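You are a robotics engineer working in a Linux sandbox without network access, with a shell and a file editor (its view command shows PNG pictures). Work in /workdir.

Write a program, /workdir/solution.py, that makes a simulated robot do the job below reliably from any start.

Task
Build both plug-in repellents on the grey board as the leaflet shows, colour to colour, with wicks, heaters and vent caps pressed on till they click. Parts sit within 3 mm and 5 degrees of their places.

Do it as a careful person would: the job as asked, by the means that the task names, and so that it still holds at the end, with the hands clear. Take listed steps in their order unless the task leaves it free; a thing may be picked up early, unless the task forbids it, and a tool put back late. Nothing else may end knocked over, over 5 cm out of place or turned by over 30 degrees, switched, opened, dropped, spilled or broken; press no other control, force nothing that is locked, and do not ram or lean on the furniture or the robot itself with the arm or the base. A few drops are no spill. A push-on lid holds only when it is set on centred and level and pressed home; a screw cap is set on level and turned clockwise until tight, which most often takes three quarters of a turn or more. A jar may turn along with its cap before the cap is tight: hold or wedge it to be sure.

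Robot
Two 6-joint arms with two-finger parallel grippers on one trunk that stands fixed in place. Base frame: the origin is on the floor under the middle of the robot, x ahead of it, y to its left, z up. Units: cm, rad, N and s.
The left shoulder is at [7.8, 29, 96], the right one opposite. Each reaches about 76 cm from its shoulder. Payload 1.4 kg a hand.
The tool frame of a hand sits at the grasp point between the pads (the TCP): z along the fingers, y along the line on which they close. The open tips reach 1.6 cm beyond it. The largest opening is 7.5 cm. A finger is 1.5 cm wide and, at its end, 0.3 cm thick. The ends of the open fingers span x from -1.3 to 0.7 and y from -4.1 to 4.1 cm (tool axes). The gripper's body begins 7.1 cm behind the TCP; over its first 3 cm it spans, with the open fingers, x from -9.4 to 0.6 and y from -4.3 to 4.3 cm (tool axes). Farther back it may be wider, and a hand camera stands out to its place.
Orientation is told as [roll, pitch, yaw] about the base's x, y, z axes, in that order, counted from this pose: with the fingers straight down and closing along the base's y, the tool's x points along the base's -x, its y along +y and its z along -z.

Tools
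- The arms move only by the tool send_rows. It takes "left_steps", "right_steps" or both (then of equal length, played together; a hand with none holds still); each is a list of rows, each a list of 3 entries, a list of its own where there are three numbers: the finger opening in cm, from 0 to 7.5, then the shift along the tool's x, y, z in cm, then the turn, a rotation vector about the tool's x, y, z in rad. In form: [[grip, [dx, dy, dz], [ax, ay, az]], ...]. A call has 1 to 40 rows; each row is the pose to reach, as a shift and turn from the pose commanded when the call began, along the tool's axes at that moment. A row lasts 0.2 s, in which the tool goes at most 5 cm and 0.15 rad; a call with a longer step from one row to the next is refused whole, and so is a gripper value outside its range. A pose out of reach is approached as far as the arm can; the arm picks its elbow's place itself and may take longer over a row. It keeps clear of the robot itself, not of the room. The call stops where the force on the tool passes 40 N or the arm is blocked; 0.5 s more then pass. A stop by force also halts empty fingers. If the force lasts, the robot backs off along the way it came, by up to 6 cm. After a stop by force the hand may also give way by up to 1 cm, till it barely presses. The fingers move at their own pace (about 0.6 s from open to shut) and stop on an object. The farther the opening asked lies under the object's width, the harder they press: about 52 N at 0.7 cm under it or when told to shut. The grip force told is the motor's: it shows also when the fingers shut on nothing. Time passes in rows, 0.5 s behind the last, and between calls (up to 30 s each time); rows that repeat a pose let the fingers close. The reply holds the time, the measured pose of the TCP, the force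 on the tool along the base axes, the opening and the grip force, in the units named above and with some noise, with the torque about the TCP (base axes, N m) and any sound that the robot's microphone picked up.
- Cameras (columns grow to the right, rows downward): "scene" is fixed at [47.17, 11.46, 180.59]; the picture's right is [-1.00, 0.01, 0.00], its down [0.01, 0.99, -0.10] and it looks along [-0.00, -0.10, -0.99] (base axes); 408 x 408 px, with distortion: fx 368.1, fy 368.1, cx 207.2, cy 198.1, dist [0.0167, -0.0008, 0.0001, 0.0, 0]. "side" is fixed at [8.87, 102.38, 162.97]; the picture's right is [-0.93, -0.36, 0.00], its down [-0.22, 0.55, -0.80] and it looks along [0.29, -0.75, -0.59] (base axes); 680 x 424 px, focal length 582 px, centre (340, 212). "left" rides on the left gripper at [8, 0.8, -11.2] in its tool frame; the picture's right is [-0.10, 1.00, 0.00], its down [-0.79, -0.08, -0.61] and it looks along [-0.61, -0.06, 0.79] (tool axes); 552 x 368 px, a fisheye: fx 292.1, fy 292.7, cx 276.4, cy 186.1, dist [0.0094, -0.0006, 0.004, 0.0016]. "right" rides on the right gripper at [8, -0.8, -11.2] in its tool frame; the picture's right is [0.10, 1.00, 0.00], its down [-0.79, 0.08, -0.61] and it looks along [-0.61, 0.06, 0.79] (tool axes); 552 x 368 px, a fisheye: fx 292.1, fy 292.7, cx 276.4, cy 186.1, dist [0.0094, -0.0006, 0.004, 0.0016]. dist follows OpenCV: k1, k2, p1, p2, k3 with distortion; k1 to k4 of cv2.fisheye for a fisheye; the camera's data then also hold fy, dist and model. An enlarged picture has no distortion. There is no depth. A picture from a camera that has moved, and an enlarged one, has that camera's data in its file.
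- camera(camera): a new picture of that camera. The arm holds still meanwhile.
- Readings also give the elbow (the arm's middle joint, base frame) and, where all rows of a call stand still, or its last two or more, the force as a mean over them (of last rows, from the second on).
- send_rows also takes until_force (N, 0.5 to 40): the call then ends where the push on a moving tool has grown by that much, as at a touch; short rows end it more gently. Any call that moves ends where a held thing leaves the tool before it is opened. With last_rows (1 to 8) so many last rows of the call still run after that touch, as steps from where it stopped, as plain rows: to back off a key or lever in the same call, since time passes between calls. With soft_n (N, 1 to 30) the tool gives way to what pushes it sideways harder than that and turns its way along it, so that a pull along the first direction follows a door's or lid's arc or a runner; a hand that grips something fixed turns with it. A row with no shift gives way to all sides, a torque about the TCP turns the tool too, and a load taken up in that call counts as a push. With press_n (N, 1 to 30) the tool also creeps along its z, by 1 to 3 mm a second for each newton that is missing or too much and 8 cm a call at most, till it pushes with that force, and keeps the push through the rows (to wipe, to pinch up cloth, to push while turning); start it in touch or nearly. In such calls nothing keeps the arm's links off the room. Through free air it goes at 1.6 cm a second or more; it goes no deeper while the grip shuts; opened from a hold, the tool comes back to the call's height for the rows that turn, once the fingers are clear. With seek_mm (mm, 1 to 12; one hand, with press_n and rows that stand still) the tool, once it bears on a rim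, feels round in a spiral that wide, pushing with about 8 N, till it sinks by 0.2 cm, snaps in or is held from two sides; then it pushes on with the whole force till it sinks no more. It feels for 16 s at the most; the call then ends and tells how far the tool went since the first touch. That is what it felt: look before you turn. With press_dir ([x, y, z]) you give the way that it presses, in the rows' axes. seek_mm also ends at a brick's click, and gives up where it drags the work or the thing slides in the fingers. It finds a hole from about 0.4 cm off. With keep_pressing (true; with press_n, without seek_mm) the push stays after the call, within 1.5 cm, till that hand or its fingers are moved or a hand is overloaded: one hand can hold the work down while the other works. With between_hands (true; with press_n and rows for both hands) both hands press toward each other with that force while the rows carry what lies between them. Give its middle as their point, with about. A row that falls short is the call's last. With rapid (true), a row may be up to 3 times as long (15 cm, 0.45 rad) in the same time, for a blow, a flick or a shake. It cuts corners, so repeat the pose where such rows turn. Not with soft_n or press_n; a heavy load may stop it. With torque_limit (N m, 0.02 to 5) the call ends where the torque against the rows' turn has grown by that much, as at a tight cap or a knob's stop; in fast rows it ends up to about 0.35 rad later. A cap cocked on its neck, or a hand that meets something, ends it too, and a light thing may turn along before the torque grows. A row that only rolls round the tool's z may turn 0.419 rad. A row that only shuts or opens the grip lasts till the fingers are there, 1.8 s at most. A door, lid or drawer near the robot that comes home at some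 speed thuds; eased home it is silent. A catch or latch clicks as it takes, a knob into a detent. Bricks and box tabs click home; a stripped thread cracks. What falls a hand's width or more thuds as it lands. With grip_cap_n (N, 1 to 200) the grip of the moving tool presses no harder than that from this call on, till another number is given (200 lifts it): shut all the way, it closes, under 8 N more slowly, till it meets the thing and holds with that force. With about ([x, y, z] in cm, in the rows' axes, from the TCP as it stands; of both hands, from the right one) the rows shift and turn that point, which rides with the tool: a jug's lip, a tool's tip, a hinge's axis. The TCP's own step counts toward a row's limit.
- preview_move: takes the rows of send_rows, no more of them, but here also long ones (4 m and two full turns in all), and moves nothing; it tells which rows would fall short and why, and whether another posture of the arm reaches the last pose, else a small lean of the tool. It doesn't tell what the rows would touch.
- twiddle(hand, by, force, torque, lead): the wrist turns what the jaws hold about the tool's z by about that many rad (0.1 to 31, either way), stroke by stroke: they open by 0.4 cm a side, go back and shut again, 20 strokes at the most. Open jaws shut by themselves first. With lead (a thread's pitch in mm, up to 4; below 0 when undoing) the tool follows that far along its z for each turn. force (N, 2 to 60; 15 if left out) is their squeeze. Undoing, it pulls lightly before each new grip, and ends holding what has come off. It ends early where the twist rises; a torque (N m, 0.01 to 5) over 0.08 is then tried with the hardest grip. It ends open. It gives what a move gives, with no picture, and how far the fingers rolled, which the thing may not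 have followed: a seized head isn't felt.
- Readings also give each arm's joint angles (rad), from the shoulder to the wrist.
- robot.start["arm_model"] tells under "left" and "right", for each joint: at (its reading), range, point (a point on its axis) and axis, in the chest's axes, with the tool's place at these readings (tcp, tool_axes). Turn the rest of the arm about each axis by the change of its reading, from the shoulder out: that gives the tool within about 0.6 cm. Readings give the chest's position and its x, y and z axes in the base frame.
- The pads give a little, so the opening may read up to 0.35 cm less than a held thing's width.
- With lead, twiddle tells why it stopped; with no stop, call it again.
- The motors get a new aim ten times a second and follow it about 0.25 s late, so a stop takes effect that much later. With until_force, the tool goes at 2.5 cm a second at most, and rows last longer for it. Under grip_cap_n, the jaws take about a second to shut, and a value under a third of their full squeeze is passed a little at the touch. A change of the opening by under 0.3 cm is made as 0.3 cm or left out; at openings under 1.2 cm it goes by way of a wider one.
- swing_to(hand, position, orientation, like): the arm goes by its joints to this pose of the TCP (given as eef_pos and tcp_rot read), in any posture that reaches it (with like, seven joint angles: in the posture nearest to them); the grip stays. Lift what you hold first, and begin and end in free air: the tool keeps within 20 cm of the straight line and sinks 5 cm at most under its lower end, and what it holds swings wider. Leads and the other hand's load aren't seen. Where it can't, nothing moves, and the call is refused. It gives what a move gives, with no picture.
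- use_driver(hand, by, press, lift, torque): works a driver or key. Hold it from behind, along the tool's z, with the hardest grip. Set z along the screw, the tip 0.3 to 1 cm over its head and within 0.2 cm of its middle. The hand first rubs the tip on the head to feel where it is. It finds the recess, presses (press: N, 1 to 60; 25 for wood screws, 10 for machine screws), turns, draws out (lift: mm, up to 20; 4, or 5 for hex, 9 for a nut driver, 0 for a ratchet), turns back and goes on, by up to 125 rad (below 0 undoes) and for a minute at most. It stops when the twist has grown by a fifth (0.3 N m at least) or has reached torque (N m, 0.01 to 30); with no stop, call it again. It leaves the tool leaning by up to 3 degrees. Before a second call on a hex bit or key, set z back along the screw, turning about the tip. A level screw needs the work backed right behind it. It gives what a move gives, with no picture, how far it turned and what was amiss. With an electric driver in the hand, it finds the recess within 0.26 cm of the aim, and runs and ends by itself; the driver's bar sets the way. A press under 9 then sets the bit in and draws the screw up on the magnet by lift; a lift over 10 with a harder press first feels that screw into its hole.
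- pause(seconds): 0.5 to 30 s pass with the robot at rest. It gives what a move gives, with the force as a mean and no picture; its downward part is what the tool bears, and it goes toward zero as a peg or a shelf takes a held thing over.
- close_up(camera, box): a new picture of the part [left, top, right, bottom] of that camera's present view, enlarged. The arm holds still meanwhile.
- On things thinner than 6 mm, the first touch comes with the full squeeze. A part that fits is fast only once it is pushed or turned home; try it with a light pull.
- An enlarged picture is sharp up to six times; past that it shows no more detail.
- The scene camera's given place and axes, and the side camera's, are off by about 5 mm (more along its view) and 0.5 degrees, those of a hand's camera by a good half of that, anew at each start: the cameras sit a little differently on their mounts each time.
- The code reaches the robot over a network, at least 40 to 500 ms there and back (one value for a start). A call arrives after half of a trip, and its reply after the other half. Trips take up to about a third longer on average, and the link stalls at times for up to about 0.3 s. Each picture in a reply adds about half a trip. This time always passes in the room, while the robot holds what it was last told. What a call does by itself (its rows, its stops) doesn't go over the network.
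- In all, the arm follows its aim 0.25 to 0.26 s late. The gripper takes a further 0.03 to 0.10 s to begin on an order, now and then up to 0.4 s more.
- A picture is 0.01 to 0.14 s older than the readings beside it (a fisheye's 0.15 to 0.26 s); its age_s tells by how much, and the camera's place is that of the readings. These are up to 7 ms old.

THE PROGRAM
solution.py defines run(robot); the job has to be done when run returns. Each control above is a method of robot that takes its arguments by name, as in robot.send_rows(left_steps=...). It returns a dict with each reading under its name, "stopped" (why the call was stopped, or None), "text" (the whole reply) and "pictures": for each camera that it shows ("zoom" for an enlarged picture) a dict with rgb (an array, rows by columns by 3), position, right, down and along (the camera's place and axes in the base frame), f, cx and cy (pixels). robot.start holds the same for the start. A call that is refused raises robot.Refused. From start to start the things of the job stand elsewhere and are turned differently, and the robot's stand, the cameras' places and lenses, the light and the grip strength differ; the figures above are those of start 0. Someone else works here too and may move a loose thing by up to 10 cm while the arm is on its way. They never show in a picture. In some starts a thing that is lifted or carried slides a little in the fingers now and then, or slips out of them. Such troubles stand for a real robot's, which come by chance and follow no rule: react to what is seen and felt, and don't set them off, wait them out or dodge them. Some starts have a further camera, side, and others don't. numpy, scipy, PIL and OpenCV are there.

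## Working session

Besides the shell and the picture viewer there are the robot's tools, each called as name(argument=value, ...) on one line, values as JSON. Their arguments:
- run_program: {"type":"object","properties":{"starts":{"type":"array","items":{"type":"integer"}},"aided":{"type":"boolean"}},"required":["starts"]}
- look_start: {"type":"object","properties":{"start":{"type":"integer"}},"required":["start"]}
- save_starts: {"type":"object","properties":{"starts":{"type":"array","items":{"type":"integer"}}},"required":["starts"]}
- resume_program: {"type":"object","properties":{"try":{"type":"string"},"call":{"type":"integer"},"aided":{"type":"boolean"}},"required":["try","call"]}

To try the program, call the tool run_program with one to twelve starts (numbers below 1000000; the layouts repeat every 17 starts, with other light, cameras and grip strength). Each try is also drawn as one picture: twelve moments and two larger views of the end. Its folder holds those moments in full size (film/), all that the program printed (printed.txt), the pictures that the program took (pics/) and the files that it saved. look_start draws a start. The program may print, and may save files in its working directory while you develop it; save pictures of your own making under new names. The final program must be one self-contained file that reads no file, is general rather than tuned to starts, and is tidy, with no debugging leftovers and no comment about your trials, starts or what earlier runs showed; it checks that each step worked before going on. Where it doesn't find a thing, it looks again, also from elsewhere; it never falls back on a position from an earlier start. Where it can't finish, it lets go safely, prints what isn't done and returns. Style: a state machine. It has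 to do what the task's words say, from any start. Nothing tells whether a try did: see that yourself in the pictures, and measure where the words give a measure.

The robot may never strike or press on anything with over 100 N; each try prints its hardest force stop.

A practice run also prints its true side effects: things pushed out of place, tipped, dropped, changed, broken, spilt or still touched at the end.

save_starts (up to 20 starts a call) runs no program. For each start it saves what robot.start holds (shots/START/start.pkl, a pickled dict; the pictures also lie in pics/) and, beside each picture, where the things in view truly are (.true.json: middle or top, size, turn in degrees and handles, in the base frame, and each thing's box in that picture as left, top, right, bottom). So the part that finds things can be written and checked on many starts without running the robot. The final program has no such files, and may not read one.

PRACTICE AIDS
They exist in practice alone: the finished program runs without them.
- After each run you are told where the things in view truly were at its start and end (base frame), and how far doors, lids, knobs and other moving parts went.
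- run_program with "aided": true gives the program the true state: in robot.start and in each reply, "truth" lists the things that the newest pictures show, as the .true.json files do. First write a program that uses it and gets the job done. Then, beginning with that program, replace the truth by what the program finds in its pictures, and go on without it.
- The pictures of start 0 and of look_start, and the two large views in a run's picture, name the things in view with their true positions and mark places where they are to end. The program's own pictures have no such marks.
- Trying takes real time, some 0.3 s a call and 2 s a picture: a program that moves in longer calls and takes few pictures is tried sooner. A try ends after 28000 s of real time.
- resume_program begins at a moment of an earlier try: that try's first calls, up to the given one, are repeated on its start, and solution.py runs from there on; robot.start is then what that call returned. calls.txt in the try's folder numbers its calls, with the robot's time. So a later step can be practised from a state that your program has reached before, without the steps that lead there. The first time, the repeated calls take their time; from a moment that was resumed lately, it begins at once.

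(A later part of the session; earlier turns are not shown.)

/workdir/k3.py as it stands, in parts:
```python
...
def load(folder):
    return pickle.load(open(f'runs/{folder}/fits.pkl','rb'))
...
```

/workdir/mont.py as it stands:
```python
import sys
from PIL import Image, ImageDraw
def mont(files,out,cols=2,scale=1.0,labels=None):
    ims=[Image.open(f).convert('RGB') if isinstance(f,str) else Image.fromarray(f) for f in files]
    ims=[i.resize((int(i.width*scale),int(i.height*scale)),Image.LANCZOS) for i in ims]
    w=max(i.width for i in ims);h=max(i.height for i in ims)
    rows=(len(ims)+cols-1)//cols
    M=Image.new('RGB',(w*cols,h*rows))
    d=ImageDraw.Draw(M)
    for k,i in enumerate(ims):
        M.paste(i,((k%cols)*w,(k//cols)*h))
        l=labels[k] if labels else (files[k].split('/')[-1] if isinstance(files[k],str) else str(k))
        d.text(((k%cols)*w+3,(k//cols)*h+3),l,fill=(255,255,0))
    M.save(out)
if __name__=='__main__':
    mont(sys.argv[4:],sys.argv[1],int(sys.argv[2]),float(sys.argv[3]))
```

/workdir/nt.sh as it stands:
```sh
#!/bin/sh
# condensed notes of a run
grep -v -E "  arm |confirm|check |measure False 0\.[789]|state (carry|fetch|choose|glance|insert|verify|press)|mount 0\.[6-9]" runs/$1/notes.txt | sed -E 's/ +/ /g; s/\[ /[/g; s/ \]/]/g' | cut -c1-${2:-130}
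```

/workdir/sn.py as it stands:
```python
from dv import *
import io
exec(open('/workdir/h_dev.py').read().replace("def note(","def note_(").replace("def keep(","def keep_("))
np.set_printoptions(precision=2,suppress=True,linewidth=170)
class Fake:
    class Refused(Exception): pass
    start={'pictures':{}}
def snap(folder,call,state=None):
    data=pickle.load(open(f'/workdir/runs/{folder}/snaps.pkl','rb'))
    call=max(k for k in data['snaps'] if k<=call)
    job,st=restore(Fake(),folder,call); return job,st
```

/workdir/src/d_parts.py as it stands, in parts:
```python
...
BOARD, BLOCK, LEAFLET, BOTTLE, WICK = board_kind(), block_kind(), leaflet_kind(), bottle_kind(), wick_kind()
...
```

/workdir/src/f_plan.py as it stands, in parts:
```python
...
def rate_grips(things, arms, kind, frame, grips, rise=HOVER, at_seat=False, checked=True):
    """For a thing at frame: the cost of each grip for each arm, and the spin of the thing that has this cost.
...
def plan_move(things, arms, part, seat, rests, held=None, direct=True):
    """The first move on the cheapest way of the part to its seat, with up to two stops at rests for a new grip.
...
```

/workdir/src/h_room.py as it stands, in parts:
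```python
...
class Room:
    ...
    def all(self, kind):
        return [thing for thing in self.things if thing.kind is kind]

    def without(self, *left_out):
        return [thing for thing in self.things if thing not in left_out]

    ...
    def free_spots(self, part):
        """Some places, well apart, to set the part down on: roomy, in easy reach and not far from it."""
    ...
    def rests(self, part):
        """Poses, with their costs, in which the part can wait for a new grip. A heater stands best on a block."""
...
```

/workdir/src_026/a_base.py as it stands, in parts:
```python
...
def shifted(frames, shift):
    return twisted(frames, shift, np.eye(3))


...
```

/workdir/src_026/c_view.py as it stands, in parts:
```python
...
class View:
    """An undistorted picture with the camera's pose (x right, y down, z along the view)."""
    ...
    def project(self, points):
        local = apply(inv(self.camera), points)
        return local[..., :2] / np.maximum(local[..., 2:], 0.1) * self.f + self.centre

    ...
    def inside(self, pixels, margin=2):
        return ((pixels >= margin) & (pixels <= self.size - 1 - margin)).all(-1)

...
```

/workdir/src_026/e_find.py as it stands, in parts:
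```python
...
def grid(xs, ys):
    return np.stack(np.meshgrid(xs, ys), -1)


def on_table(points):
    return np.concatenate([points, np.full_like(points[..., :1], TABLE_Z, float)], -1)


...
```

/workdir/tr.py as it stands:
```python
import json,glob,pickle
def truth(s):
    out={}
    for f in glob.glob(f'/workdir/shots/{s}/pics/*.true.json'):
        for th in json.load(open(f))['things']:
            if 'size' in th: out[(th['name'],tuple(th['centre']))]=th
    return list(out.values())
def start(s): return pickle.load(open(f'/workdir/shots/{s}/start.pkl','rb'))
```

```bash
cd /workdir && (ONLY=4.5 timeout 570 python3 p1.py 0 1 2 3 4 5 6 7 8 9 > o1.txt & ONLY=4.5 timeout 570 python3 p1.py 11 10 12 13 14 15 16 > o2.txt; wait); cat o1.txt o2.txt | sed -E 's/ way [0-9]+//g; s/ b-?0 / /g; s/ press.*//' | cut -c1-200 | tr '\n' '~' | sed -E 's/layout ([0-9]+)~/L\1 /g' | tr '~' '\n'
```

```text
L0   bottle o: [r c5.2 w3.5 r59 h0 t34 m0.39 > r59 h-17 t34 m0.36]
  wick b: [l c4.8 w2.3 r30 h-4 t49 m0.18 > r51 h-124 t-41 m0.08]
  wick o: [l c5.1 w2.3 r34 h53 t49 m0.61 > r58 h-115 t-41 m0.14]
  heater b: [r c4.8 w3.6 r49 h-24 t19 m0.70 > r39 h84 t19 m0.56] [l c0.7 w3.6 r54 h-18 t26 m0.54 > r47 h39 t26 m0.97]
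  heater o: [l c5.5 w3.6 r52 h12 t41 m1.22 > r60 h-34 t41 m0.35] [r c1.0 w3.6 r37 h75 t26 m0.67 > r55 h-18 t26 m0.42]
L1   wick b: [r c6.8 w2.3 r49 h33 t11 m0.43 > r41 h78 t11 m0.73] [l c2.6 w2.3 r43 h-14 t49 m0.76 > r49 h-108 t-41 m0.47]
L2   wick o: [r c5.7 w2.3 r40 h-12 t4 m0.83 > r28 h59 t4 m0.79] [l c1.7 w2.3 r46 h-17 t34 m1.16 > r41 h-111 t-56 m0.40]
L3   wick b: [l c9.8 w2.3 r41 h-32 t26 m1.08 > r54 h-6 t26 m0.65] [r c5.4 w0.7 r36 h-83 t-34 m0.67 > r61 h-11 t56 m0.93]
  heater o: [l c5.4 w3.6 r52 h7 t26 m0.70 > r41 h-87 t26 m0.46] [l c1.2 w3.6 r41 h94 t26 m0.32 > r54 h34 t26 m0.45]
  heater b: [r c6.6 w5.0 r50 h-31 t15 m0.40 > r45 h107 t15 m0.17] [l c0.7 w3.6 r56 h7 t26 m0.36 > r48 h23 t26 m1.03]
L4 L5 L6   wick b: [r c7.6 w2.3 r59 h3 t34 m0.41 > r45 h54 t34 m0.88] [l c2.9 w2.3 r40 h-40 t49 m0.77 > r51 h-114 t-41 m0.32]
L7   wick o: [l c4.6 w2.3 r45 h-88 t26 m0.43 > r54 h-109 t-64 m0.27]
  wick b: [r c6.9 w2.3 r40 h-40 t4 m0.85 > r45 h102 t4 m0.35] [r c2.7 w2.3 r45 h-79 t41 m0.51 > r56 h116 t-49 m0.21]
L8   bottle o: [r c4.7 w1.55 r41 h-1 t30 m0.97 > r58 h-25 t30 m0.23]
  wick b: [l c10.2 w0.7 r58 h42 t26 b-11 m0.31 > r46 h88 t26 m0.44] [l c2.5 w2.3 r46 h-98 t34 m0.18 > r43 h104 t-56 m0.42]
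  heater o: [l c8.5 w5.0 r67 h-18 t52 m0.23 > r55 h-14 t52 m1.15] [r c0.9 w3.6 r43 h75 t26 m0.69 > r54 h6 t26 m0.55]
  cap o: NONE r71 drag c4.1 cap r70 h-68 t39 b43 m0.21 q[0.19 1.34 0.81 0.04 0.17 0.82] [-7.9 -1.5  0. ] 5s [l c2.2 w4.2 r62 h-5 t41 m0.39 > r52 h10 t41 m1.22]
L9   bottle b: [r c7.6 w1.55 r65 h31 t52 m0.27 > r47 h-10 t52 m0.86]
  wick o: [r c5.4 w2.3 r42 h-6 t4 m0.77 > r42 h68 t4 m0.80] [l c1.5 w2.3 r36 h-14 t41 m0.57 > r46 h-106 t-49 m0.54]
  wick b: [l c7.5 w2.3 r54 h68 t34 m0.22 > r30 h-68 t34 m0.72] [r c1.8 w2.3 r50 h21 t41 m1.11 > r47 h119 t-49 m0.22]
L11   bottle b: [l c5.6 w1.55 r66 h6 t52 m0.36 > r44 h-19 t53 m0.74]
  wick b: NONE r34 drag c2.3 block r37 h12 t7 m0.96 q[-0.83  0.63  1.81  0.57 -0.03 -0.2 ] [ 0.5 -3.5  0. ] 12s [r c7.5 w0.7 r42 h-16 t4 m0.77 > r48 h-87 t4 m0.48] [l c1.4 w2.3 r37 h-4 t41 m0.56 > r44
  wick o: NONE r72 drag c20.1 block r57 h-45 t37 m0.38 q[0.01 1.1  1.01 0.58 0.49 0.76] [-2.7 -2.2  0. ] 0s [l c33.0 w0.7 r69 h-62 t49 b27 m0.08 > r59 h22 t52 b-4 m1.04] [r c6.7 w2.3 r35 h-51 t4 m0.98
  heater o: [l c7.1 w5.0 r61 h-26 t45 m0.52 > r39 h-55 t45 m0.68] [r c1.3 w3.6 r34 h16 t34 m0.65 > r57 h-13 t34 m0.48]
  cap o: [l c5.1 w4.2 r66 h2 t49 m0.25 > r52 h10 t49 m1.20]
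L10   wick b: [l c8.8 w2.3 r58 h2 t26 m0.22 > r46 h86 t26 m0.48] [l c2.5 w2.3 r46 h-95 t34 m0.24 > r54 h-112 t-56 m0.33]
  heater b: [r c5.6 w5.0 r40 h-92 t45 m0.15 > r63 h12 t45 m0.37]
  heater o: [l c6.8 w5.0 r64 h-20 t45 m0.23 > r39 h-35 t45 m0.77] [l c0.6 w3.6 r42 h-53 t-4 m0.50 > r43 h93 t-4 m0.57]
  cap b: [r c6.7 w4.2 r25 h80 t49 m0.18 > r63 h-4 t49 m0.52]
  cap o: NONE r70 drag c5.8 cap r69 h39 t40 b-45 m0.07 q[ 0.13  1.46  0.58  0.15  0.36 -0.45] [-10.4   3.6   0. ] 5s [l c1.7 w4.2 r60 h-33 t34 m0.21 > r43 h-2 t34 m1.07]
L12   wick o: [r c5.8 w2.3 r48 h-22 t11 m0.56 > r47 h80 t11 m0.67] [l c1.6 w2.3 r45 h-20 t41 m1.00 > r50 h-113 t-49 m0.34]
L13   wick o: [r c6.0 w2.3 r30 h-13 t4 m0.95 > r31 h-55 t4 m0.96] [l c1.8 w2.3 r60 h20 t41 m0.57 > r54 h114 t-49 m0.30]
  heater o: [l c4.5 w5.0 r63 h-23 t45 m0.35 > r54 h-2 t45 m1.30]
  cap o: NONE r75 drag c6.3 cap r73 h-87 t35 b56 m0.07 q[ 0.06  1.52  0.56 -0.02  0.3   1.03] [-13.4   4.2   0. ] 5s [l c1.5 w4.2 r61 h1 t34 m0.22 > r54 h4 t34 m0.79]
L14   wick o: [l c7.7 w2.3 r56 h-30 t34 m0.56 > r40 h94 t34 m0.24] [l c2.5 w2.3 r40 h-88 t41 m0.28 > r49 h-110 t-49 m0.45]
L15   wick o: [l c6.2 w2.3 r43 h-38 t19 m1.11 > r33 h-55 t19 m0.89] [r c1.9 w2.3 r42 h23 t41 m0.85 > r54 h118 t-49 m0.18]
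L16   wick b: [r c6.2 w2.3 r50 h52 t11 m0.39 > r45 h82 t11 m0.65] [l c1.8 w2.3 r47 h-18 t41 m1.07 > r49 h-114 t-49 m0.32]
  heater b: [l c5.3 w5.0 r62 h-16 t45 m0.43 > r50 h81 t45 m0.35]
```

run_program(starts=[198,196,188,189,190,193,194,201])

```text
start 198: the program ran to its end; ended at 260 s after 127 calls; force stops 0; side effects: none; picture: runs/028_start198/film.png
truly, at the start (base frame, cm): repellent board middle [49.8, 13.5, 77.2], turned 117.0 degrees; refill bottle middle [71.1, 29.4, 76.7], turned -127.0 degrees; refill bottle middle [47.0, -23.2, 76.7], turned -6.0 degrees; wick plug middle [77.5, 21.1, 75.1], turned 134.0 degrees; orange heater middle [69.7, 17.3, 79.7], turned -141.0 degrees; orange vent cap middle [72.3, 39.1, 74.8], turned -130.0 degrees; wick plug middle [26.9, 3.2, 75.1], turned 131.0 degrees; blue heater middle [38.5, -3.1, 79.7], turned -126.0 degrees; blue vent cap middle [30.2, -11.2, 74.8], turned 94.0 degrees; parts block middle [35.9, -1.3, 76.3], turned -126.0 degrees; pink gift box lid flap middle [10.0, -31.5, 74.1], turned to 0.0 degrees (shut 90.0, open 0.0); parts block middle [67.7, 19.8, 76.3], turned -141.0 degrees
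truly, at the end (base frame, cm): repellent board middle [49.8, 13.5, 77.2], turned 117.0 degrees; refill bottle middle [80.2, 30.0, 76.7], turned 110.0 degrees; refill bottle middle [49.1, 19.3, 77.9], turned 1.0 degrees; wick plug middle [77.5, 21.1, 75.1], turned 134.0 degrees; orange heater middle [69.7, 17.3, 79.7], turned -141.0 degrees; orange vent cap middle [72.3, 39.1, 74.8], turned -130.0 degrees; wick plug middle [26.9, 3.2, 75.1], turned 131.0 degrees; blue heater middle [38.5, -3.1, 79.7], turned -126.0 degrees; blue vent cap middle [30.2, -11.2, 74.8], turned 94.0 degrees; leaflet middle [11.4, -65.1, 87.3], turned -135.0 degrees; pink gift box right back ear middle [5.1, -52.3, 74.1], turned to 0.0 degrees (shut 90.0, open 0.0); pink gift box right lid wing middle [11.2, -44.8, 74.1], turned to 0.0 degrees (shut 90.0, open 0.0); pink gift box back wall middle [-2.9, -44.3, 74.1], turned to -0.0 degrees (shut 90.0, open 0.0); pink gift box right side middle [-1.8, -59.2, 74.1], turned to 0.0 degrees (shut 90.0, open 0.0); pink gift box lid middle [3.7, -37.7, 74.1], turned to 0.0 degrees (shut 90.0, open 0.0); pink gift box middle [-9.8, -51.2, 74.1], turned -45.0 degrees
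truly, parts that move: pink gift box lid flap turns from 90 (shut) to 0 (open) degrees: 0 at the start, 0 to 0 on the way, 0 at the end; pink gift box right lid wing turns from 90 (shut) to 0 (open) degrees: 0 at the start, 0 to 0 on the way, 0 at the end; pink gift box front wall turns from 90 (shut) to 0 (open) degrees: -0 at the start, -0 to -0 on the way, -0 at the end; pink gift box left side turns from 90 (shut) to 0 (open) degrees: 0 at the start, 0 to 0 on the way, 0 at the end; pink gift box right back ear turns from 90 (shut) to 0 (open) degrees: 0 at the start, 0 to 0 on the way, 0 at the end; pink gift box back wall turns from 90 (shut) to 0 (open) degrees: -0 at the start, -0 to -0 on the way, -0 at the end; pink gift box right side turns from 90 (shut) to 0 (open) degrees: 0 at the start, 0 to 0 on the way, 0 at the end; pink gift box lid turns from 90 (shut) to 0 (open) degrees: 0 at the start, 0 to 0 on the way, 0 at the end
Trouble: the fingers missed the bottle
Trouble: the fingers missed the bottle
Trouble: the fingers missed the bottle
Trouble: the fingers missed the bottle
Trouble: the fingers missed the bottle
Trouble: the fingers missed the bottle
Trouble: the fingers missed the bottle
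Trouble: the fingers missed the bottle
Trouble: the fingers missed the bottle
Trouble: the bottle is out of reach
Not done: orange bottle, orange wick, blue wick, orange heater, blue heater, orange cap, blue cap

start 196: the program ran to its end; ended at 466 s after 235 calls; force stops 0; side effects: none; picture: runs/028_start196/film.png
truly, at the start (base frame, cm): repellent board middle [47.6, 0.5, 77.2], turned -79.0 degrees; refill bottle middle [32.4, 30.7, 76.7], turned 143.0 degrees; refill bottle middle [71.8, -27.9, 76.7], turned -148.0 degrees; wick plug middle [60.3, 30.2, 75.1], turned -111.0 degrees; orange heater middle [49.5, 24.1, 79.7], turned -75.0 degrees; orange vent cap middle [51.8, 38.8, 74.8], turned -121.0 degrees; wick plug middle [46.1, -37.7, 75.1], turned 163.0 degrees; blue heater middle [46.1, -20.8, 79.7], turned -114.0 degrees; blue vent cap middle [34.4, -7.5, 74.8], turned 54.0 degrees; parts block middle [43.2, -19.5, 76.3], turned -114.0 degrees; parts block middle [46.4, 23.2, 76.3], turned -75.0 degrees; leaflet middle [69.0, -2.1, 87.3], turned -92.0 degrees
truly, at the end (base frame, cm): repellent board middle [47.6, 0.5, 77.2], turned -79.0 degrees; refill bottle middle [44.7, 5.5, 77.9], turned -165.0 degrees; refill bottle middle [46.8, -5.3, 77.9], turned 179.0 degrees; wick plug middle [46.8, -5.3, 79.4], turned 104.0 degrees; orange heater middle [46.8, 6.0, 81.4], turned -79.0 degrees; orange vent cap middle [44.6, 5.5, 84.3], turned -166.0 degrees; wick plug middle [44.7, 5.5, 79.4], turned -93.0 degrees; blue heater middle [48.9, -4.9, 81.4], turned -79.0 degrees; blue vent cap middle [46.7, -5.3, 84.3], turned 5.0 degrees
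truly, parts that move: pink gift box lid flap turns from 90 (shut) to 0 (open) degrees: 0 at the start, 0 to 0 on the way, 0 at the end; pink gift box right lid wing turns from 90 (shut) to 0 (open) degrees: 0 at the start, 0 to 0 on the way, 0 at the end; pink gift box lid turns from 90 (shut) to 0 (open) degrees: 0 at the start, 0 to 0 on the way, 0 at the end; pink gift box left lid wing turns from 90 (shut) to 0 (open) degrees: 0 at the start, 0 to 0 on the way, 0 at the end; pink gift box back wall turns from 90 (shut) to 0 (open) degrees: -0 at the start, -0 to -0 on the way, -0 at the end; pink gift box right back ear turns from 90 (shut) to 0 (open) degrees: 0 at the start, 0 to 0 on the way, 0 at the end
Trouble: the wick is not where it was
Both repellents are built.

start 188: the program ran to its end; ended at 423 s after 213 calls; force stops 0; side effects: none; picture: runs/028_start188/film.png
truly, at the start (base frame, cm): repellent board middle [53.5, 15.6, 77.2], turned -92.0 degrees; refill bottle middle [43.3, 54.4, 76.7], turned 77.0 degrees; refill bottle middle [37.0, 19.3, 76.7], turned -115.0 degrees; wick plug middle [37.8, 29.8, 75.1], turned 42.0 degrees; orange heater middle [55.5, 33.4, 79.7], turned -90.0 degrees; orange vent cap middle [51.2, 43.1, 74.8], turned -133.0 degrees; wick plug middle [54.5, -25.8, 75.1], turned -142.0 degrees; blue heater middle [56.3, -2.5, 79.7], turned -85.0 degrees; blue vent cap middle [38.6, 7.9, 74.8], turned -50.0 degrees; parts block middle [52.3, 33.4, 76.3], turned -90.0 degrees; parts block middle [53.1, -2.8, 76.3], turned -85.0 degrees; leaflet middle [74.4, 15.4, 87.3], turned -88.0 degrees
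truly, at the end (base frame, cm): repellent board middle [53.5, 15.6, 77.2], turned -92.0 degrees; refill bottle middle [51.9, 21.2, 77.9], turned 44.0 degrees; refill bottle middle [51.4, 10.1, 77.9], turned -97.0 degrees; wick plug middle [51.9, 21.2, 79.4], turned -121.0 degrees; orange heater middle [54.0, 21.1, 81.4], turned -92.0 degrees; orange vent cap middle [51.8, 21.2, 84.3], turned -149.0 degrees; wick plug middle [51.4, 10.1, 79.4], turned -105.0 degrees; blue heater middle [53.5, 9.9, 81.4], turned -90.0 degrees; blue vent cap middle [51.3, 9.9, 84.3], turned -3.0 degrees
truly, parts that move: pink gift box lid flap turns from 90 (shut) to 0 (open) degrees: 0 at the start, 0 to 0 on the way, 0 at the end; pink gift box right lid wing turns from 90 (shut) to 0 (open) degrees: 0 at the start, 0 to 0 on the way, 0 at the end; pink gift box lid turns from 90 (shut) to 0 (open) degrees: 0 at the start, 0 to 0 on the way, 0 at the end; pink gift box left lid wing turns from 90 (shut) to 0 (open) degrees: 0 at the start, 0 to 0 on the way, 0 at the end; pink gift box right back ear turns from 90 (shut) to 0 (open) degrees: 0 at the start, 0 to 0 on the way, 0 at the end; pink gift box back wall turns from 90 (shut) to 0 (open) degrees: -0 at the start, -0 to -0 on the way, -0 at the end
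Both repellents are built.

start 189: the program ran to its end; ended at 452 s after 230 calls; force stops 0; side effects: none; picture: runs/028_start189/film.png
truly, at the start (base frame, cm): repellent board middle [44.3, 5.0, 77.2], turned -90.0 degrees; refill bottle middle [33.9, 19.4, 76.7], turned -159.0 degrees; refill bottle middle [54.5, -26.0, 76.7], turned 179.0 degrees; wick plug middle [30.0, -7.5, 75.1], turned -121.0 degrees; orange heater middle [45.5, 28.2, 79.7], turned -93.0 degrees; orange vent cap middle [51.1, 36.1, 74.8], turned -68.0 degrees; wick plug middle [44.9, -24.9, 75.1], turned 175.0 degrees; blue heater middle [46.4, -16.3, 79.7], turned -98.0 degrees; blue vent cap middle [27.2, 3.5, 74.8], turned -151.0 degrees; pink gift box lid flap middle [39.3, -55.2, 74.1], turned to 0.0 degrees (shut 90.0, open 0.0); pink gift box left lid wing middle [29.0, -63.8, 74.1], turned to 0.0 degrees (shut 90.0, open 0.0); parts block middle [42.3, 28.4, 76.3], turned -93.0 degrees; pink gift box lid middle [39.3, -64.0, 74.1], turned to 0.0 degrees (shut 90.0, open 0.0); pink gift box left back ear middle [28.0, -73.4, 74.1], turned to 0.0 degrees (shut 90.0, open 0.0); pink gift box right lid wing middle [49.6, -63.8, 74.1], turned to 0.0 degrees (shut 90.0, open 0.0); pink gift box back wall middle [39.3, -73.3, 74.1], turned to -0.0 degrees (shut 90.0, open 0.0)
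truly, at the end (base frame, cm): repellent board middle [44.3, 5.0, 77.2], turned -90.0 degrees; refill bottle middle [42.4, 10.5, 77.9], turned -119.0 degrees; refill bottle middle [42.4, -0.5, 77.9], turned -161.0 degrees; wick plug middle [42.4, -0.5, 79.4], turned -167.0 degrees; orange heater middle [44.5, 10.5, 81.4], turned -89.0 degrees; orange vent cap middle [42.3, 10.4, 84.3], turned -135.0 degrees; wick plug middle [42.4, 10.5, 79.4], turned 176.0 degrees; blue heater middle [44.5, -0.5, 81.4], turned -90.0 degrees; blue vent cap middle [42.3, -0.5, 84.3], turned -170.0 degrees
truly, parts that move: pink gift box lid flap turns from 90 (shut) to 0 (open) degrees: 0 at the start, 0 to 0 on the way, 0 at the end; pink gift box left lid wing turns from 90 (shut) to 0 (open) degrees: 0 at the start, 0 to 0 on the way, 0 at the end; pink gift box lid turns from 90 (shut) to 0 (open) degrees: 0 at the start, 0 to 0 on the way, 0 at the end; pink gift box left back ear turns from 90 (shut) to 0 (open) degrees: 0 at the start, 0 to 0 on the way, 0 at the end; pink gift box right lid wing turns from 90 (shut) to 0 (open) degrees: 0 at the start, 0 to 0 on the way, 0 at the end; pink gift box back wall turns from 90 (shut) to 0 (open) degrees: -0 at the start, -0 to -0 on the way, -0 at the end
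Trouble: the cap is not where it was
Both repellents are built.

start 190: the program ran to its end; ended at 515 s after 250 calls; force stops 0; side effects: none; picture: runs/028_start190/film.png
truly, at the start (base frame, cm): repellent board middle [52.3, 3.8, 77.2], turned 88.0 degrees; refill bottle middle [44.5, 33.4, 76.7], turned 55.0 degrees; refill bottle middle [54.1, -22.6, 76.7], turned -98.0 degrees; wick plug middle [39.3, 21.3, 75.1], turned -19.0 degrees; orange heater middle [56.2, 24.0, 79.7], turned -90.0 degrees; orange vent cap middle [54.3, 33.7, 74.8], turned -64.0 degrees; wick plug middle [40.8, 9.5, 75.1], turned 117.0 degrees; blue heater middle [56.2, -14.0, 79.7], turned -90.0 degrees; blue vent cap middle [47.1, -29.6, 74.8], turned 7.0 degrees; parts block middle [53.0, -14.0, 76.3], turned -90.0 degrees; parts block middle [53.0, 24.0, 76.3], turned -90.0 degrees
truly, at the end (base frame, cm): repellent board middle [52.3, 3.8, 77.2], turned 88.0 degrees; refill bottle middle [54.5, 9.2, 77.9], turned 39.0 degrees; refill bottle middle [54.2, -1.7, 77.9], turned -84.0 degrees; wick plug middle [54.2, -1.7, 79.4], turned -152.0 degrees; orange heater middle [51.9, -1.7, 81.4], turned 87.0 degrees; orange vent cap middle [54.1, -1.8, 84.3], turned -97.0 degrees; wick plug middle [54.5, 9.2, 79.4], turned -179.0 degrees; blue heater middle [52.3, 9.3, 81.4], turned 88.0 degrees; blue vent cap middle [54.5, 9.2, 84.3], turned 45.0 degrees
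truly, parts that move: pink gift box lid flap turns from 90 (shut) to 0 (open) degrees: 0 at the start, 0 to 0 on the way, 0 at the end; pink gift box right lid wing turns from 90 (shut) to 0 (open) degrees: 0 at the start, 0 to 0 on the way, 0 at the end; pink gift box lid turns from 90 (shut) to 0 (open) degrees: 0 at the start, 0 to 0 on the way, 0 at the end; pink gift box left lid wing turns from 90 (shut) to 0 (open) degrees: 0 at the start, 0 to 0 on the way, 0 at the end; pink gift box back wall turns from 90 (shut) to 0 (open) degrees: -0 at the start, -0 to -0 on the way, -0 at the end; pink gift box left back ear turns from 90 (shut) to 0 (open) degrees: 0 at the start, 0 to 0 on the way, 0 at the end
Both repellents are built.

start 193: the program ran to its end; ended at 2915 s after 1153 calls; force stops 0; side effects: none; picture: runs/028_start193/film.png
truly, at the start (base frame, cm): repellent board middle [54.0, 16.8, 77.2], turned -76.0 degrees; refill bottle middle [51.0, 46.0, 76.7], turned -59.0 degrees; refill bottle middle [53.9, -14.1, 76.7], turned -79.0 degrees; wick plug middle [40.8, 7.9, 75.1], turned 1.0 degrees; orange heater middle [53.0, 37.1, 79.7], turned -97.0 degrees; orange vent cap middle [37.7, 27.0, 74.8], turned -173.0 degrees; wick plug middle [64.6, -27.4, 75.1], turned -174.0 degrees; blue heater middle [56.1, -3.5, 79.7], turned -92.0 degrees; blue vent cap middle [41.3, -14.0, 74.8], turned -37.0 degrees; parts block middle [52.9, -3.4, 76.3], turned -92.0 degrees; parts block middle [49.8, 37.5, 76.3], turned -97.0 degrees
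truly, at the end (base frame, cm): repellent board middle [54.0, 16.8, 77.2], turned -76.0 degrees; refill bottle middle [50.8, 21.7, 77.9], turned -45.0 degrees; refill bottle middle [53.5, 11.1, 77.9], turned -76.0 degrees; wick plug middle [50.8, 21.7, 79.4], turned -123.0 degrees; orange heater middle [53.0, 37.1, 79.7], turned -97.0 degrees; orange vent cap middle [37.7, 27.0, 74.8], turned -173.0 degrees; wick plug middle [64.6, -27.4, 75.1], turned -174.0 degrees; blue heater middle [56.1, -3.5, 79.7], turned -92.0 degrees; blue vent cap middle [41.3, -14.0, 74.8], turned -37.0 degrees
truly, parts that move: pink gift box lid flap turns from 90 (shut) to 0 (open) degrees: 0 at the start, 0 to 0 on the way, 0 at the end; pink gift box lid turns from 90 (shut) to 0 (open) degrees: 0 at the start, 0 to 0 on the way, 0 at the end; pink gift box right lid wing turns from 90 (shut) to 0 (open) degrees: 0 at the start, 0 to 0 on the way, 0 at the end; pink gift box left lid wing turns from 90 (shut) to 0 (open) degrees: 0 at the start, 0 to 0 on the way, 0 at the end
Trouble: the wick is out of reach
Trouble: the wick is out of reach
Trouble: the wick is out of reach
Trouble: the wick is out of reach
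Trouble: the wick is not where it was
Trouble: the wick is out of reach
Trouble: the wick is not where it was
Trouble: no wick is in sight
Not done: blue wick, orange heater, blue heater, orange cap, blue cap

start 194: the program ran to its end; ended at 419 s after 240 calls; force stops 0; side effects: none; picture: runs/028_start194/film.png
truly, at the start (base frame, cm): repellent board middle [57.3, 0.4, 77.2], turned -77.0 degrees; refill bottle middle [50.4, 32.8, 76.7], turned -42.0 degrees; refill bottle middle [42.8, -10.5, 76.7], turned -66.0 degrees; wick plug middle [42.6, 3.8, 75.1], turned -122.0 degrees; orange heater middle [57.5, 19.0, 79.7], turned -90.0 degrees; orange vent cap middle [66.1, 33.0, 74.8], turned -25.0 degrees; wick plug middle [44.7, -26.0, 75.1], turned 145.0 degrees; blue heater middle [61.9, -19.6, 79.7], turned -80.0 degrees; blue vent cap middle [55.0, -31.0, 74.8], turned -93.0 degrees; parts block middle [58.8, -20.1, 76.3], turned -80.0 degrees; parts block middle [54.3, 19.1, 76.3], turned -90.0 degrees
truly, at the end (base frame, cm): repellent board middle [57.3, 0.4, 77.2], turned -77.0 degrees; refill bottle middle [54.2, 5.4, 77.9], turned -31.0 degrees; refill bottle middle [56.7, -5.4, 77.9], turned -86.0 degrees; wick plug middle [56.7, -5.4, 79.4], turned 132.0 degrees; orange heater middle [56.3, 5.9, 81.4], turned -78.0 degrees; orange vent cap middle [54.2, 5.4, 84.3], turned -47.0 degrees; wick plug middle [54.2, 5.4, 79.4], turned -156.0 degrees; blue heater middle [58.8, -4.9, 81.4], turned -77.0 degrees; blue vent cap middle [56.6, -5.4, 84.3], turned -73.0 degrees
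truly, parts that move: pink gift box lid flap turns from 90 (shut) to 0 (open) degrees: 0 at the start, 0 to 0 on the way, 0 at the end; pink gift box left lid wing turns from 90 (shut) to 0 (open) degrees: 0 at the start, 0 to 0 on the way, 0 at the end; pink gift box lid turns from 90 (shut) to 0 (open) degrees: 0 at the start, 0 to 0 on the way, 0 at the end; pink gift box right lid wing turns from 90 (shut) to 0 (open) degrees: 0 at the start, 0 to 0 on the way, 0 at the end
Both repellents are built.

start 201: the program ran to its end; ended at 469 s after 223 calls; force stops 0; side effects: none; picture: runs/028_start201/film.png
truly, at the start (base frame, cm): repellent board middle [54.6, 7.8, 77.2], turned -90.0 degrees; refill bottle middle [51.6, 33.6, 76.7], turned -178.0 degrees; refill bottle middle [52.3, -28.1, 76.7], turned -141.0 degrees; wick plug middle [61.9, 31.8, 75.1], turned 152.0 degrees; orange heater middle [50.7, 24.0, 79.7], turned -94.0 degrees; orange vent cap middle [65.5, 40.4, 74.8], turned -58.0 degrees; wick plug middle [41.0, 3.6, 75.1], turned 73.0 degrees; blue heater middle [56.2, -14.3, 79.7], turned -87.0 degrees; blue vent cap middle [39.4, -9.6, 74.8], turned -30.0 degrees; parts block middle [53.0, -14.4, 76.3], turned -87.0 degrees; parts block middle [47.5, 24.2, 76.3], turned -94.0 degrees
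truly, at the end (base frame, cm): repellent board middle [54.6, 7.8, 77.2], turned -90.0 degrees; refill bottle middle [52.7, 13.3, 77.9], turned -167.0 degrees; refill bottle middle [52.7, 2.3, 77.9], turned -132.0 degrees; wick plug middle [52.7, 13.3, 79.4], turned 176.0 degrees; orange heater middle [54.8, 13.3, 81.4], turned -90.0 degrees; orange vent cap middle [52.6, 13.3, 84.3], turned -87.0 degrees; wick plug middle [52.7, 2.3, 79.4], turned 154.0 degrees; blue heater middle [54.9, 2.2, 81.4], turned -89.0 degrees; blue vent cap middle [52.7, 2.2, 84.3], turned -10.0 degrees
truly, parts that move: pink gift box lid flap turns from 90 (shut) to 0 (open) degrees: 0 at the start, 0 to 0 on the way, 0 at the end; pink gift box lid turns from 90 (shut) to 0 (open) degrees: 0 at the start, 0 to 0 on the way, 0 at the end; pink gift box right lid wing turns from 90 (shut) to 0 (open) degrees: 0 at the start, 0 to 0 on the way, 0 at the end; pink gift box left lid wing turns from 90 (shut) to 0 (open) degrees: 0 at the start, 0 to 0 on the way, 0 at the end
Both repellents are built.
```

```bash
cd /workdir; R=runs/028_start198; grep -E "choose \(|sight bottle|gripped|mount|  arm " $R/notes.txt | sed -E 's/ +/ /g; s/\[ /[/g; s/ \]/]/g' | cut -c1-150 | head -48
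```

```text
[14 11s 121] choose ('bottle', 'orange') [71.01 29.89 76.7] [5.9, 4.1, 5.6, 3.9] ('left', 1.55, True)
[16 35s 159] mount 0.99 [0.12 -0.15 -0.07]
[17 35s 162] sight bottle False 0.85 [0.32 -0.43 0.4] [2.3 -2.03 -0.02] [0.04 0.04 1.]
[17 35s 162] arm left [-0.02 0.78 -0.4] [-2.3 2.03 0.] q [0. 1.08 0.84 0.44 -0. -0.] [1.7 0.95 -1.67]
[19 37s 170] sight bottle False 0.73 [0.05 0.06 0.09] [0.35 -0.51 -0.01] [0.01 0.01 1.]
[19 37s 170] arm left [0. 0.78 -0.5] [-2.62 2.52 -0.05] q [-0.03 1.05 0.95 0.33 -0.04 0.] [2.1 1.13 -1.93]
[22 42s 189] gripped 0.06 0.2 [0.12 0.08 0.1]
[27 50s 234] choose ('bottle', 'orange') [72.42 30.09 76.7] [6.1, 5.5, 5.8, 5.4] ('left', 1.55, True)
[29 60s 271] sight bottle False 0.85 [-0.06 -0.2 -0.11] [-1.03 0.6 -0.] [-0. -0.02 1.]
[29 60s 271] arm left [-0.11 0.78 -0.33] [-1.68 2.31 -0.03] q [0.04 1.18 0.63 0.54 0.23 0.3] [2.03 1.1 -1.6]
[32 65s 294] gripped 2.11 31.6 [-0.12 0.07 0.15]
[37 74s 337] choose ('bottle', 'blue') [47.19 -23.39 76.7] [6.0, 6.3, 5.7, 6.0] ('left', 1.55, True)
[39 85s 376] sight bottle False 0.93 [-0.19 1.46 0.39] [0.75 0.18 0.02] [-0.01 0.01 1.]
[39 85s 376] arm left [0.17 0.11 -0.87] [-0.17 2.29 -0.31] q [-0.98 1.15 0.79 0.27 -0.24 -0.15] [1.66 0.8 -1.81]
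[41 86s 383] sight bottle False 0.75 [0.13 -0.06 0.09] [-0.73 -0.29 0.01] [0.01 -0.01 1.]
[41 86s 383] arm left [0.07 0.08 -0.94] [0.55 2.58 -0.27] q [-0.97 1.1 0.92 0.2 -0.24 -0.15] [1.85 0.93 -1.59]
[44 91s 404] gripped 1.47 25.7 [-0.23 -0.01 0.06]
[47 97s 447] arm left [-0.38 0.31 -0.14] [-1.63 1.36 0.2] q [-0.13 0.19 2.27 -0.22 0.31 0.29] [1.59 1.12 -1.38]
[49 100s 471] arm left [-0.26 0.44 -0.17] [-1.54 1.26 0.25] q [-0.15 0.36 2.33 -0.47 0.3 0.27] [1.41 1.17 -1.3]
[51 102s 491] arm left [-0.27 0.31 -0.15] [-1.6 1.29 0.16] q [-0.15 0.36 2.33 -0.46 0.3 0.27] [1.57 1.13 -1.36]
[55 108s 531] arm left [-0.35 0.42 -0.26] [-1.55 1.37 0.27] q [-0.15 0.3 2.31 -0.39 0.3 0.28] [1.59 1.08 -1.39]
[56 108s 536] choose ('bottle', 'orange') [72.52 29.99 76.7] [7.3] ('left', 1.55, True)
[58 113s 550] sight bottle False 0.87 [-0.15 -0.14 0.12] [0.74 -0.42 -0.] [0.01 0.01 1.]
[58 113s 550] arm left [0.06 0.59 -0.45] [-2.59 0.95 0.31] q [-0.05 1.05 0.97 0.2 -0.2 -0.11] [1.3 0.88 -1.6]
[61 118s 570] gripped 0.0 38.7 [0.19 0.05 0.13]
[66 127s 605] choose ('bottle', 'orange') [74.12 30.6 76.7] [8.5] ('left', 1.55, True)
[68 135s 634] sight bottle False 0.9 [0.05 -0.33 -0.01] [-0.61 0.06 -0.] [0. -0.01 1.]
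[68 135s 634] arm left [-0.12 0.78 -0.37] [-2.1 1.46 0.32] q [0.06 1.17 0.73 0.35 0.29 0.29] [1.12 0.94 -1.62]
[71 140s 652] gripped 2.11 31.5 [0.09 -0.02 0.1]
[76 148s 690] choose ('bottle', 'orange') [75.82 30.69 76.7] [11.1] ('left', 1.55, True)
[78 157s 717] sight bottle False 0.87 [0.09 0.04 0.04] [0.2 -0.84 0.] [0.01 0. 1.]
[78 157s 717] arm left [-0. 0.78 -0.44] [-2.26 1.92 0.33] q [-0. 1.25 0.6 0.37 -0.03 0.02] [1.23 0.95 -1.69]
[81 162s 738] gripped 0.0 40.6 [0.27 -0.04 0.14]
[86 171s 775] choose ('bottle', 'orange') [78.04 30.29 76.7] [13.2] ('left', 1.55, True)
[88 179s 801] sight bottle False 0.88 [-0.06 -0.16 0.] [-0.24 0.9 -0.] [-0.01 -0.01 1.]
[88 179s 801] arm left [-0.07 0.9 -0.49] [-2.08 1.23 0.02] q [0.03 1.25 0.69 0.13 0.13 0.12] [1.1 0.88 -1.64]
[91 184s 816] gripped 2.11 26.4 [-0.08 -0.06 0.1]
[96 192s 853] choose ('bottle', 'orange') [78.07 30.24 76.7] [15.4] ('left', 1.55, True)
[98 201s 882] sight bottle False 0.91 [-0.06 -0. 0.02] [0.26 0.14 0.] [-0. 0. 1.]
[98 201s 882] arm left [0.01 0.95 -0.52] [-2.3 0.89 0.04] q [-0.01 1.25 0.67 0.16 -0.04 0.02] [1.08 0.89 -1.72]
[101 206s 901] gripped 2.11 25.7 [-0.03 -0.03 0.04]
[106 214s 944] choose ('bottle', 'orange') [78.14 30.09 76.7] [17.7] ('left', 1.55, True)
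[108 223s 974] sight bottle False 0.86 [-0.04 -0.07 -0.12] [-0.23 0.06 -0.] [-0. -0. 1.]
[108 223s 974] arm left [-0. 0.97 -0.38] [-2.1 1.06 0.06] q [0.02 1.31 0.56 0.22 0.13 0.13] [1.05 0.91 -1.63]
[111 227s 992] gripped 2.11 26.4 [-0.31 -0.01 0.05]
[116 236s 1029] choose ('bottle', 'orange') [78.4 29.95 76.7] [20.1] ('left', 1.55, True)
[118 244s 1056] sight bottle False 0.88 [0.06 0.1 0.02] [0.09 -0.6 0.] [0.01 0. 1.]
[118 244s 1056] arm left [0.06 0.9 -0.4] [-2.16 1.46 0.07] q [-0.03 1.3 0.59 0.19 -0.04 0.01] [1.19 0.9 -1.67]
```

```bash
cd /workdir && ./nt.sh 028_start193 150 | grep -n -E "choose|TROUBLE|gripped|set down|drag|sight wick" | sed -n '8,50p'
```

```text
60:[86 141s 730] choose ('wick', 'blue') [64.24 -27.76 75.15] [None] None
62:[86 141s 730] TROUBLE the wick is out of reach
65:[138 149s 1380] choose ('wick', 'blue') [64.35 -27.69 75.04] [None] None
67:[138 149s 1380] TROUBLE the wick is out of reach
70:[187 149s 2063] choose ('wick', 'blue') [64.34 -27.7 75.04] [None] None
72:[187 149s 2063] TROUBLE the wick is out of reach
75:[259 149s 2904] choose ('wick', 'blue') [64.35 -27.69 75.04] [None] None
77:[259 149s 2904] TROUBLE the wick is out of reach
81:[438 1005s 4553] choose ('wick', 'blue') [58.08 2.33 75.04] [4.1] ('left', 0.7, True)
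82:[441 1069s 4587] sight wick True 0.25 [1.36 1.36 2.73] [-30.54 -69.39 -156.7] [0.87 0.3 -0.4]
83:[441 1069s 4587] TROUBLE the wick is not where it was
87:[623 1458s 6195] choose ('wick', 'blue') [63.19 5.41 75.05] [None] None
89:[623 1458s 6196] TROUBLE the wick is out of reach
92:[694 1526s 6909] choose ('wick', 'blue') [65.83 -3. 78.51] [6.6] ('right', 0.7, True)
93:[696 1732s 6935] sight wick True 0.45 [1.4 -0.18 0.32] [-130.12 30.9 104.64] [-0.63 -0.76 -0.18]
94:[696 1732s 6935] TROUBLE the wick is not where it was
98:[920 2239s 8961] TROUBLE no wick is in sight
```

```bash
cd /workdir && grep -n -E "check|choose|TROUBLE|state (survey|look|glance)|confirm wick" runs/028_start193/notes.txt | sed -E 's/ +/ /g; s/\[ /[/g; s/ \]/]/g' | cut -c1-140 | head -44; cat > q4.py <<'EOF'
from sn import *
import time
job,st=snap('028_start193',86); room=job.room
part=[w for w in room.all(WICK) if w not in room.mounted][0]
print(st,part.middle,part.doubted,room.lost,len(room.spots),[s.round(0).tolist() for s in room.free_spots(part)])
seat=job.seat('wick','blue'); others=room.without(part)
start=rate_grips(room.things,job.arms,WICK,part.pose,WICK.grips)[0]
goal=rate_grips(others,job.arms,WICK,shifted(seat,Z*1.0),WICK.grips,5.3,True)[0]
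print('start',np.isfinite(start).sum(1),start.min(1),'goal',np.isfinite(goal).sum(1),goal.min(1))
t=time.time(); print(plan_move(room.things,job.arms,part,seat,room.rests(part)),time.time()-t)
EOF
python3 q4.py
```

```text
1:[0 0s 0] state survey
16:[16 9s 146] confirm wick 0.93 0.89 [64.24 -27.76 75.15] [-1. -0. -0.]
17:[16 9s 146] confirm wick 0.83 0.64 [66.42 -27.54 75.15] [-1. -0. 0.]
18:[17 9s 148] confirm wick 0.81 0.81 [40.54 7.2 75.15] [-1. -0. 0.]
19:[17 9s 148] confirm wick 0.77 0.57 [38.38 7.14 75.15] [-1. 0. -0.]
20:[17 9s 148] state look_around
22:[20 37s 167] state choose
23:[20 37s 170] choose ('bottle', 'orange') [50.5 44.93 76.7] [4.0, 0.4, 2.1, 0.5] ('left', 3.5, True)
55:[39 61s 315] state glance
56:[40 61s 318] state choose
57:[40 61s 319] choose ('bottle', 'blue') [53.57 -14.59 76.7] [2.1] ('right', 3.5, True)
87:[58 93s 500] state glance
88:[59 93s 504] state choose
89:[59 93s 505] choose ('wick', 'orange') [40.54 7.2 75.15] [None, 1.7, None, 2.9] ('left', 2.3, True)
129:[85 141s 728] state glance
130:[86 141s 730] state choose
131:[86 141s 730] choose ('wick', 'blue') [64.24 -27.76 75.15] [None] None
133:[86 141s 730] TROUBLE the wick is out of reach
135:[87 143s 735] state survey
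136:[89 149s 752] check board 0.17 gone
137:[89 149s 752] check block 0.15 gone
138:[89 149s 753] check block 0.19 gone
139:[89 149s 753] check heater 0.15 gone
140:[89 149s 753] check heater 0.2 gone
141:[89 149s 753] check cap 0.06 gone
142:[89 149s 753] check cap 0.18 gone
143:[89 149s 753] check wick 0.04 gone
337:[138 149s 1380] confirm wick 0.93 0.57 [64.35 -27.69 75.04] [-0.98 -0.02 0.2]
338:[138 149s 1380] confirm wick 0.83 0.49 [66.18 -27.51 75.04] [-0.98 -0.02 0.2]
339:[138 149s 1380] confirm wick 0.93 0.57 [64.35 -27.69 75.04] [-0.98 -0.02 0.2]
340:[138 149s 1380] confirm wick 0.93 0.55 [64.36 -27.69 75.05] [-0.98 -0. 0.2]
341:[138 149s 1380] state choose
342:[138 149s 1380] choose ('wick', 'blue') [64.35 -27.69 75.04] [None] None
344:[138 149s 1380] TROUBLE the wick is out of reach
346:[138 149s 1380] state survey
347:[139 149s 1385] check board 0.17 gone
348:[139 149s 1385] check block 0.18 gone
349:[139 149s 1385] check block 0.22 gone
350:[139 149s 1385] check heater 0.13 gone
351:[139 149s 1385] check heater 0.23 gone
352:[139 149s 1385] check cap 0.06 gone
353:[139 149s 1385] check cap 0.17 gone
541:[187 149s 2063] confirm wick 0.93 0.56 [64.34 -27.7 75.04] [-0.98 -0.02 0.2]
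542:[187 149s 2063] confirm wick 0.83 0.49 [66.18 -27.51 75.04] [-0.98 -0.02 0.2]
recover [ 64.24 -27.76  75.15] False set() 0 []
start [ 0 28] [ inf 0.21] goal [30  9] [0.05 0.58]
None 0.345599889755249
```

```bash
cd /workdir && head -22 runs/028_start193/notes.txt | sed -E 's/ +/ /g; s/\[ /[/g; s/ \]/]/g' | cut -c1-110; ls runs/028_start193/pics | head -8; python3 - <<'EOF'
from dv import *
import glob
f=sorted(glob.glob('runs/028_start193/pics/*scene.png'))[0]
im=cv2.imread(f); print(f)
rgb=im[...,::-1].astype(np.float32)
logs=np.log(cv2.GaussianBlur(rgb,(0,0),0.5)+8); tone=np.stack([logs[...,0]-logs[...,1],logs[...,2]-logs[...,1],logs.mean(-1)],-1)
some = tone[::3, ::3].reshape(-1, 3)
some, table = some[(some[:, 2] > 3.9) & (some[:, 0] < -0.11)], np.array([-0.21, -0.07, 4.7])
for width in (0.09, 0.06, 0.04, 0.04):
    near = np.linalg.norm((some - table)[:, :2], axis=1) < width
    table = np.median(some[near], axis=0) if near.sum() > 50 else table
    print(near.sum(),table)
print(np.median(tone[190:215,60:90].reshape(-1,3),0),np.median(tone[190:215,330:360].reshape(-1,3),0))
cv2.imwrite('m.png',cv2.resize(im,None,fx=1.5,fy=1.5))
EOF
```

```text
[0 0s 0] state survey
[4 9s 57] confirm cap 0.42 0.2 [58.48 -2.8 76.1] [-1. -0. 0.]
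[4 9s 57] confirm cap 0.42 0.2 [58.48 -2.79 76.1] [-1. -0. -0.]
[6 9s 90] confirm board 0.76 0.8 [53.59 15.99 77.2] [0. 0. 1.]
[6 9s 93] confirm leaflet 0.59 0.84 [71.81 14.08 87.25] [-0. -0.5 0.87]
[7 9s 106] confirm block 0.72 0.6 [49.63 36.33 76.35] [0. 0. 1.]
[8 9s 108] confirm block 0.71 0.68 [52.62 -4.01 76.35] [0. -0. 1.]
[9 9s 111] confirm heater 0.82 0.83 [52.74 35.96 79.7] [-0. 0. 1.]
[10 9s 114] confirm heater 0.88 0.88 [55.76 -4.18 79.7] [-0. 0. 1.]
[11 9s 116] confirm cap 0.81 0.96 [37.49 26.06 74.85] [-0. -0. 1.]
[12 9s 119] confirm cap 0.95 0.86 [41.07 -14.46 74.85] [-0. -0. 1.]
[13 9s 122] confirm bottle 0.67 0.82 [53.57 -14.59 76.7] [-0. -0. 1.]
[14 9s 125] confirm bottle 0.39 0.95 [50.66 44.62 76.7] [-0. 0. 1.]
[15 9s 130] confirm bottle 0.38 0.24 [50.39 48.85 75.77] [-1. 0. -0.]
[15 9s 130] confirm bottle 0.38 0.29 [50.26 49.33 75.77] [-1. -0. -0.]
[16 9s 146] confirm wick 0.93 0.89 [64.24 -27.76 75.15] [-1. -0. -0.]
[16 9s 146] confirm wick 0.83 0.64 [66.42 -27.54 75.15] [-1. -0. 0.]
[17 9s 148] confirm wick 0.81 0.81 [40.54 7.2 75.15] [-1. -0. 0.]
[17 9s 148] confirm wick 0.77 0.57 [38.38 7.14 75.15] [-1. 0. -0.]
[17 9s 148] state look_around
[20 37s 167] confirm bottle 0.87 0.85 [50.5 44.93 76.7] [0. 0. 1.]
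[20 37s 167] state choose
000_left.json
000_left.png
000_right.json
000_right.png
000_scene.json
000_scene.png
000_side.json
000_side.png
runs/028_start193/pics/000_scene.png
121 [-0.221 -0.064  4.721]
48 [-0.221 -0.064  4.721]
14 [-0.221 -0.064  4.721]
14 [-0.221 -0.064  4.721]
[-0.299  0.108  5.305] [-0.37   0.151  4.776]
```

View /workdir/m.png

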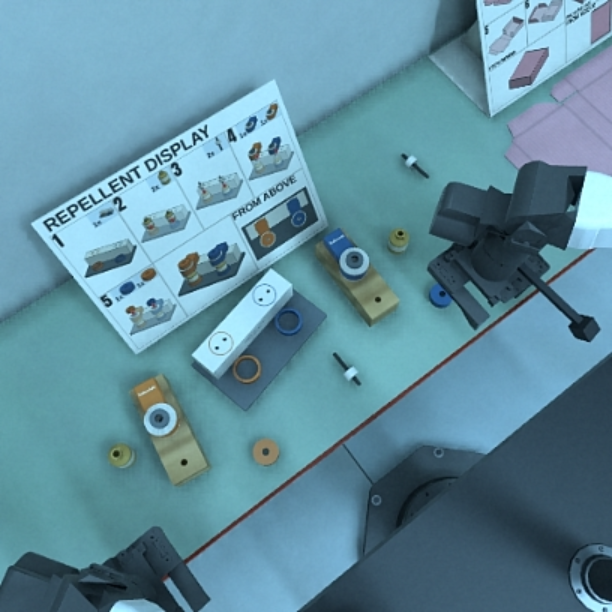

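```bash
cd /workdir && cat > q5.py <<'EOF'
from dv import *
import glob,json
def tone_of(f):
    rgb=cv2.imread(f)[...,::-1].astype(np.float32)
    logs=np.log(cv2.GaussianBlur(rgb,(0,0),0.5)+8); return np.stack([logs[...,0]-logs[...,1],logs[...,2]-logs[...,1],logs.mean(-1)],-1)
def old(tone):
    some = tone[::3, ::3].reshape(-1, 3)
    some, table = some[(some[:, 2] > 3.9) & (some[:, 0] < -0.11)], np.array([-0.21, -0.07, 4.7])
    for width in (0.09, 0.06, 0.04, 0.04):
        near = np.linalg.norm((some - table)[:, :2], axis=1) < width
        table = np.median(some[near], axis=0) if near.sum() > 50 else table
    return table
def new(tone):
    some = cv2.blur(tone,(3,3))[::3, ::3].reshape(-1, 3)
    some = some[some[:, 2] > np.percentile(some[:, 2], 90) - 1.3]
    table = np.median(some[np.argsort(some[:, 0] + some[:, 1])[:len(some) // 8]], axis=0)
    for width in (0.05, 0.04, 0.04):
        table = np.median(some[np.argsort(np.linalg.norm((some - table)[:, :2], axis=1))[:len(some) // 7]], axis=0)
    return table
rows=[]
fs=sorted(glob.glob('runs/*/pics/000_s*.png')+glob.glob('shots/*/pics/*_s*.png'))
seen=set()
for f in fs:
    j=f[:-4]+'.json'
    if not os.path.exists(j): continue
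    d=json.load(open(j)); key=tuple(np.round(d['position'],2))
    if key in seen: continue
    seen.add(key)
    t=tone_of(f); d['rgb']=np.zeros(t.shape,np.uint8); v=View(d)
    sp=on_table(grid(np.arange(40,60,1.),np.arange(-5,35,1.)).reshape(-1,2)); px=v.project(sp); px=px[v.inside(px)].astype(int)
    s=t[px[:,1],px[:,0]]; s=s[s[:,2]>3.8]; s=s[np.argsort(s[:,0]+s[:,1])[:len(s)//2]]; g=np.median(s,0)
    rows.append((f,g,old(t),new(t)))
G=np.array([r[1] for r in rows]); print(len(rows),'range',G.min(0),G.max(0),G.std(0))
for k in (2,3):
    e=np.array([r[k]-r[1] for r in rows]); n=np.linalg.norm(e[:,:2],axis=1); print(k,'mean',e.mean(0).round(3),'sd',e.std(0).round(3),'worst',[(rows[i][0][-40:],round(float(n[i]),3)) for i in n.argsort()[-4:]])
print(np.sort(G[:,0])[[0,1,2,3,-4,-3,-2,-1]].round(2),np.sort(G[:,1])[[0,1,2,3,-4,-3,-2,-1]].round(2),np.sort(G[:,2])[[0,1,2,3,-4,-3,-2,-1]].round(2))
EOF
python3 q5.py
```

```text
162 range [-0.462 -0.328  4.337] [0.066 0.06  5.114] [0.046 0.035 0.129]
2 mean [-0.014 -0.002  0.059] sd [0.039 0.023 0.097] worst [('runs/028_start189/pics/000_side.png', 0.141), ('shots/5/pics/000_side.png', 0.155), ('runs/028_start193/pics/000_scene.png', 0.27), ('runs/027_start179/pics/000_side.png', 0.375)]
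3 mean [-0.016 -0.002  0.069] sd [0.034 0.023 0.103] worst [('runs/019_start17/pics/000_side.png', 0.14), ('runs/028_start189/pics/000_side.png', 0.143), ('shots/5/pics/000_side.png', 0.157), ('runs/027_start179/pics/000_side.png', 0.375)]
[-0.46 -0.28 -0.27 -0.25 -0.07 -0.06 -0.05  0.07] [-0.33 -0.13 -0.13 -0.12 -0.01  0.01  0.01  0.06] [4.34 4.37 4.37 4.44 4.96 4.96 5.   5.11]
```

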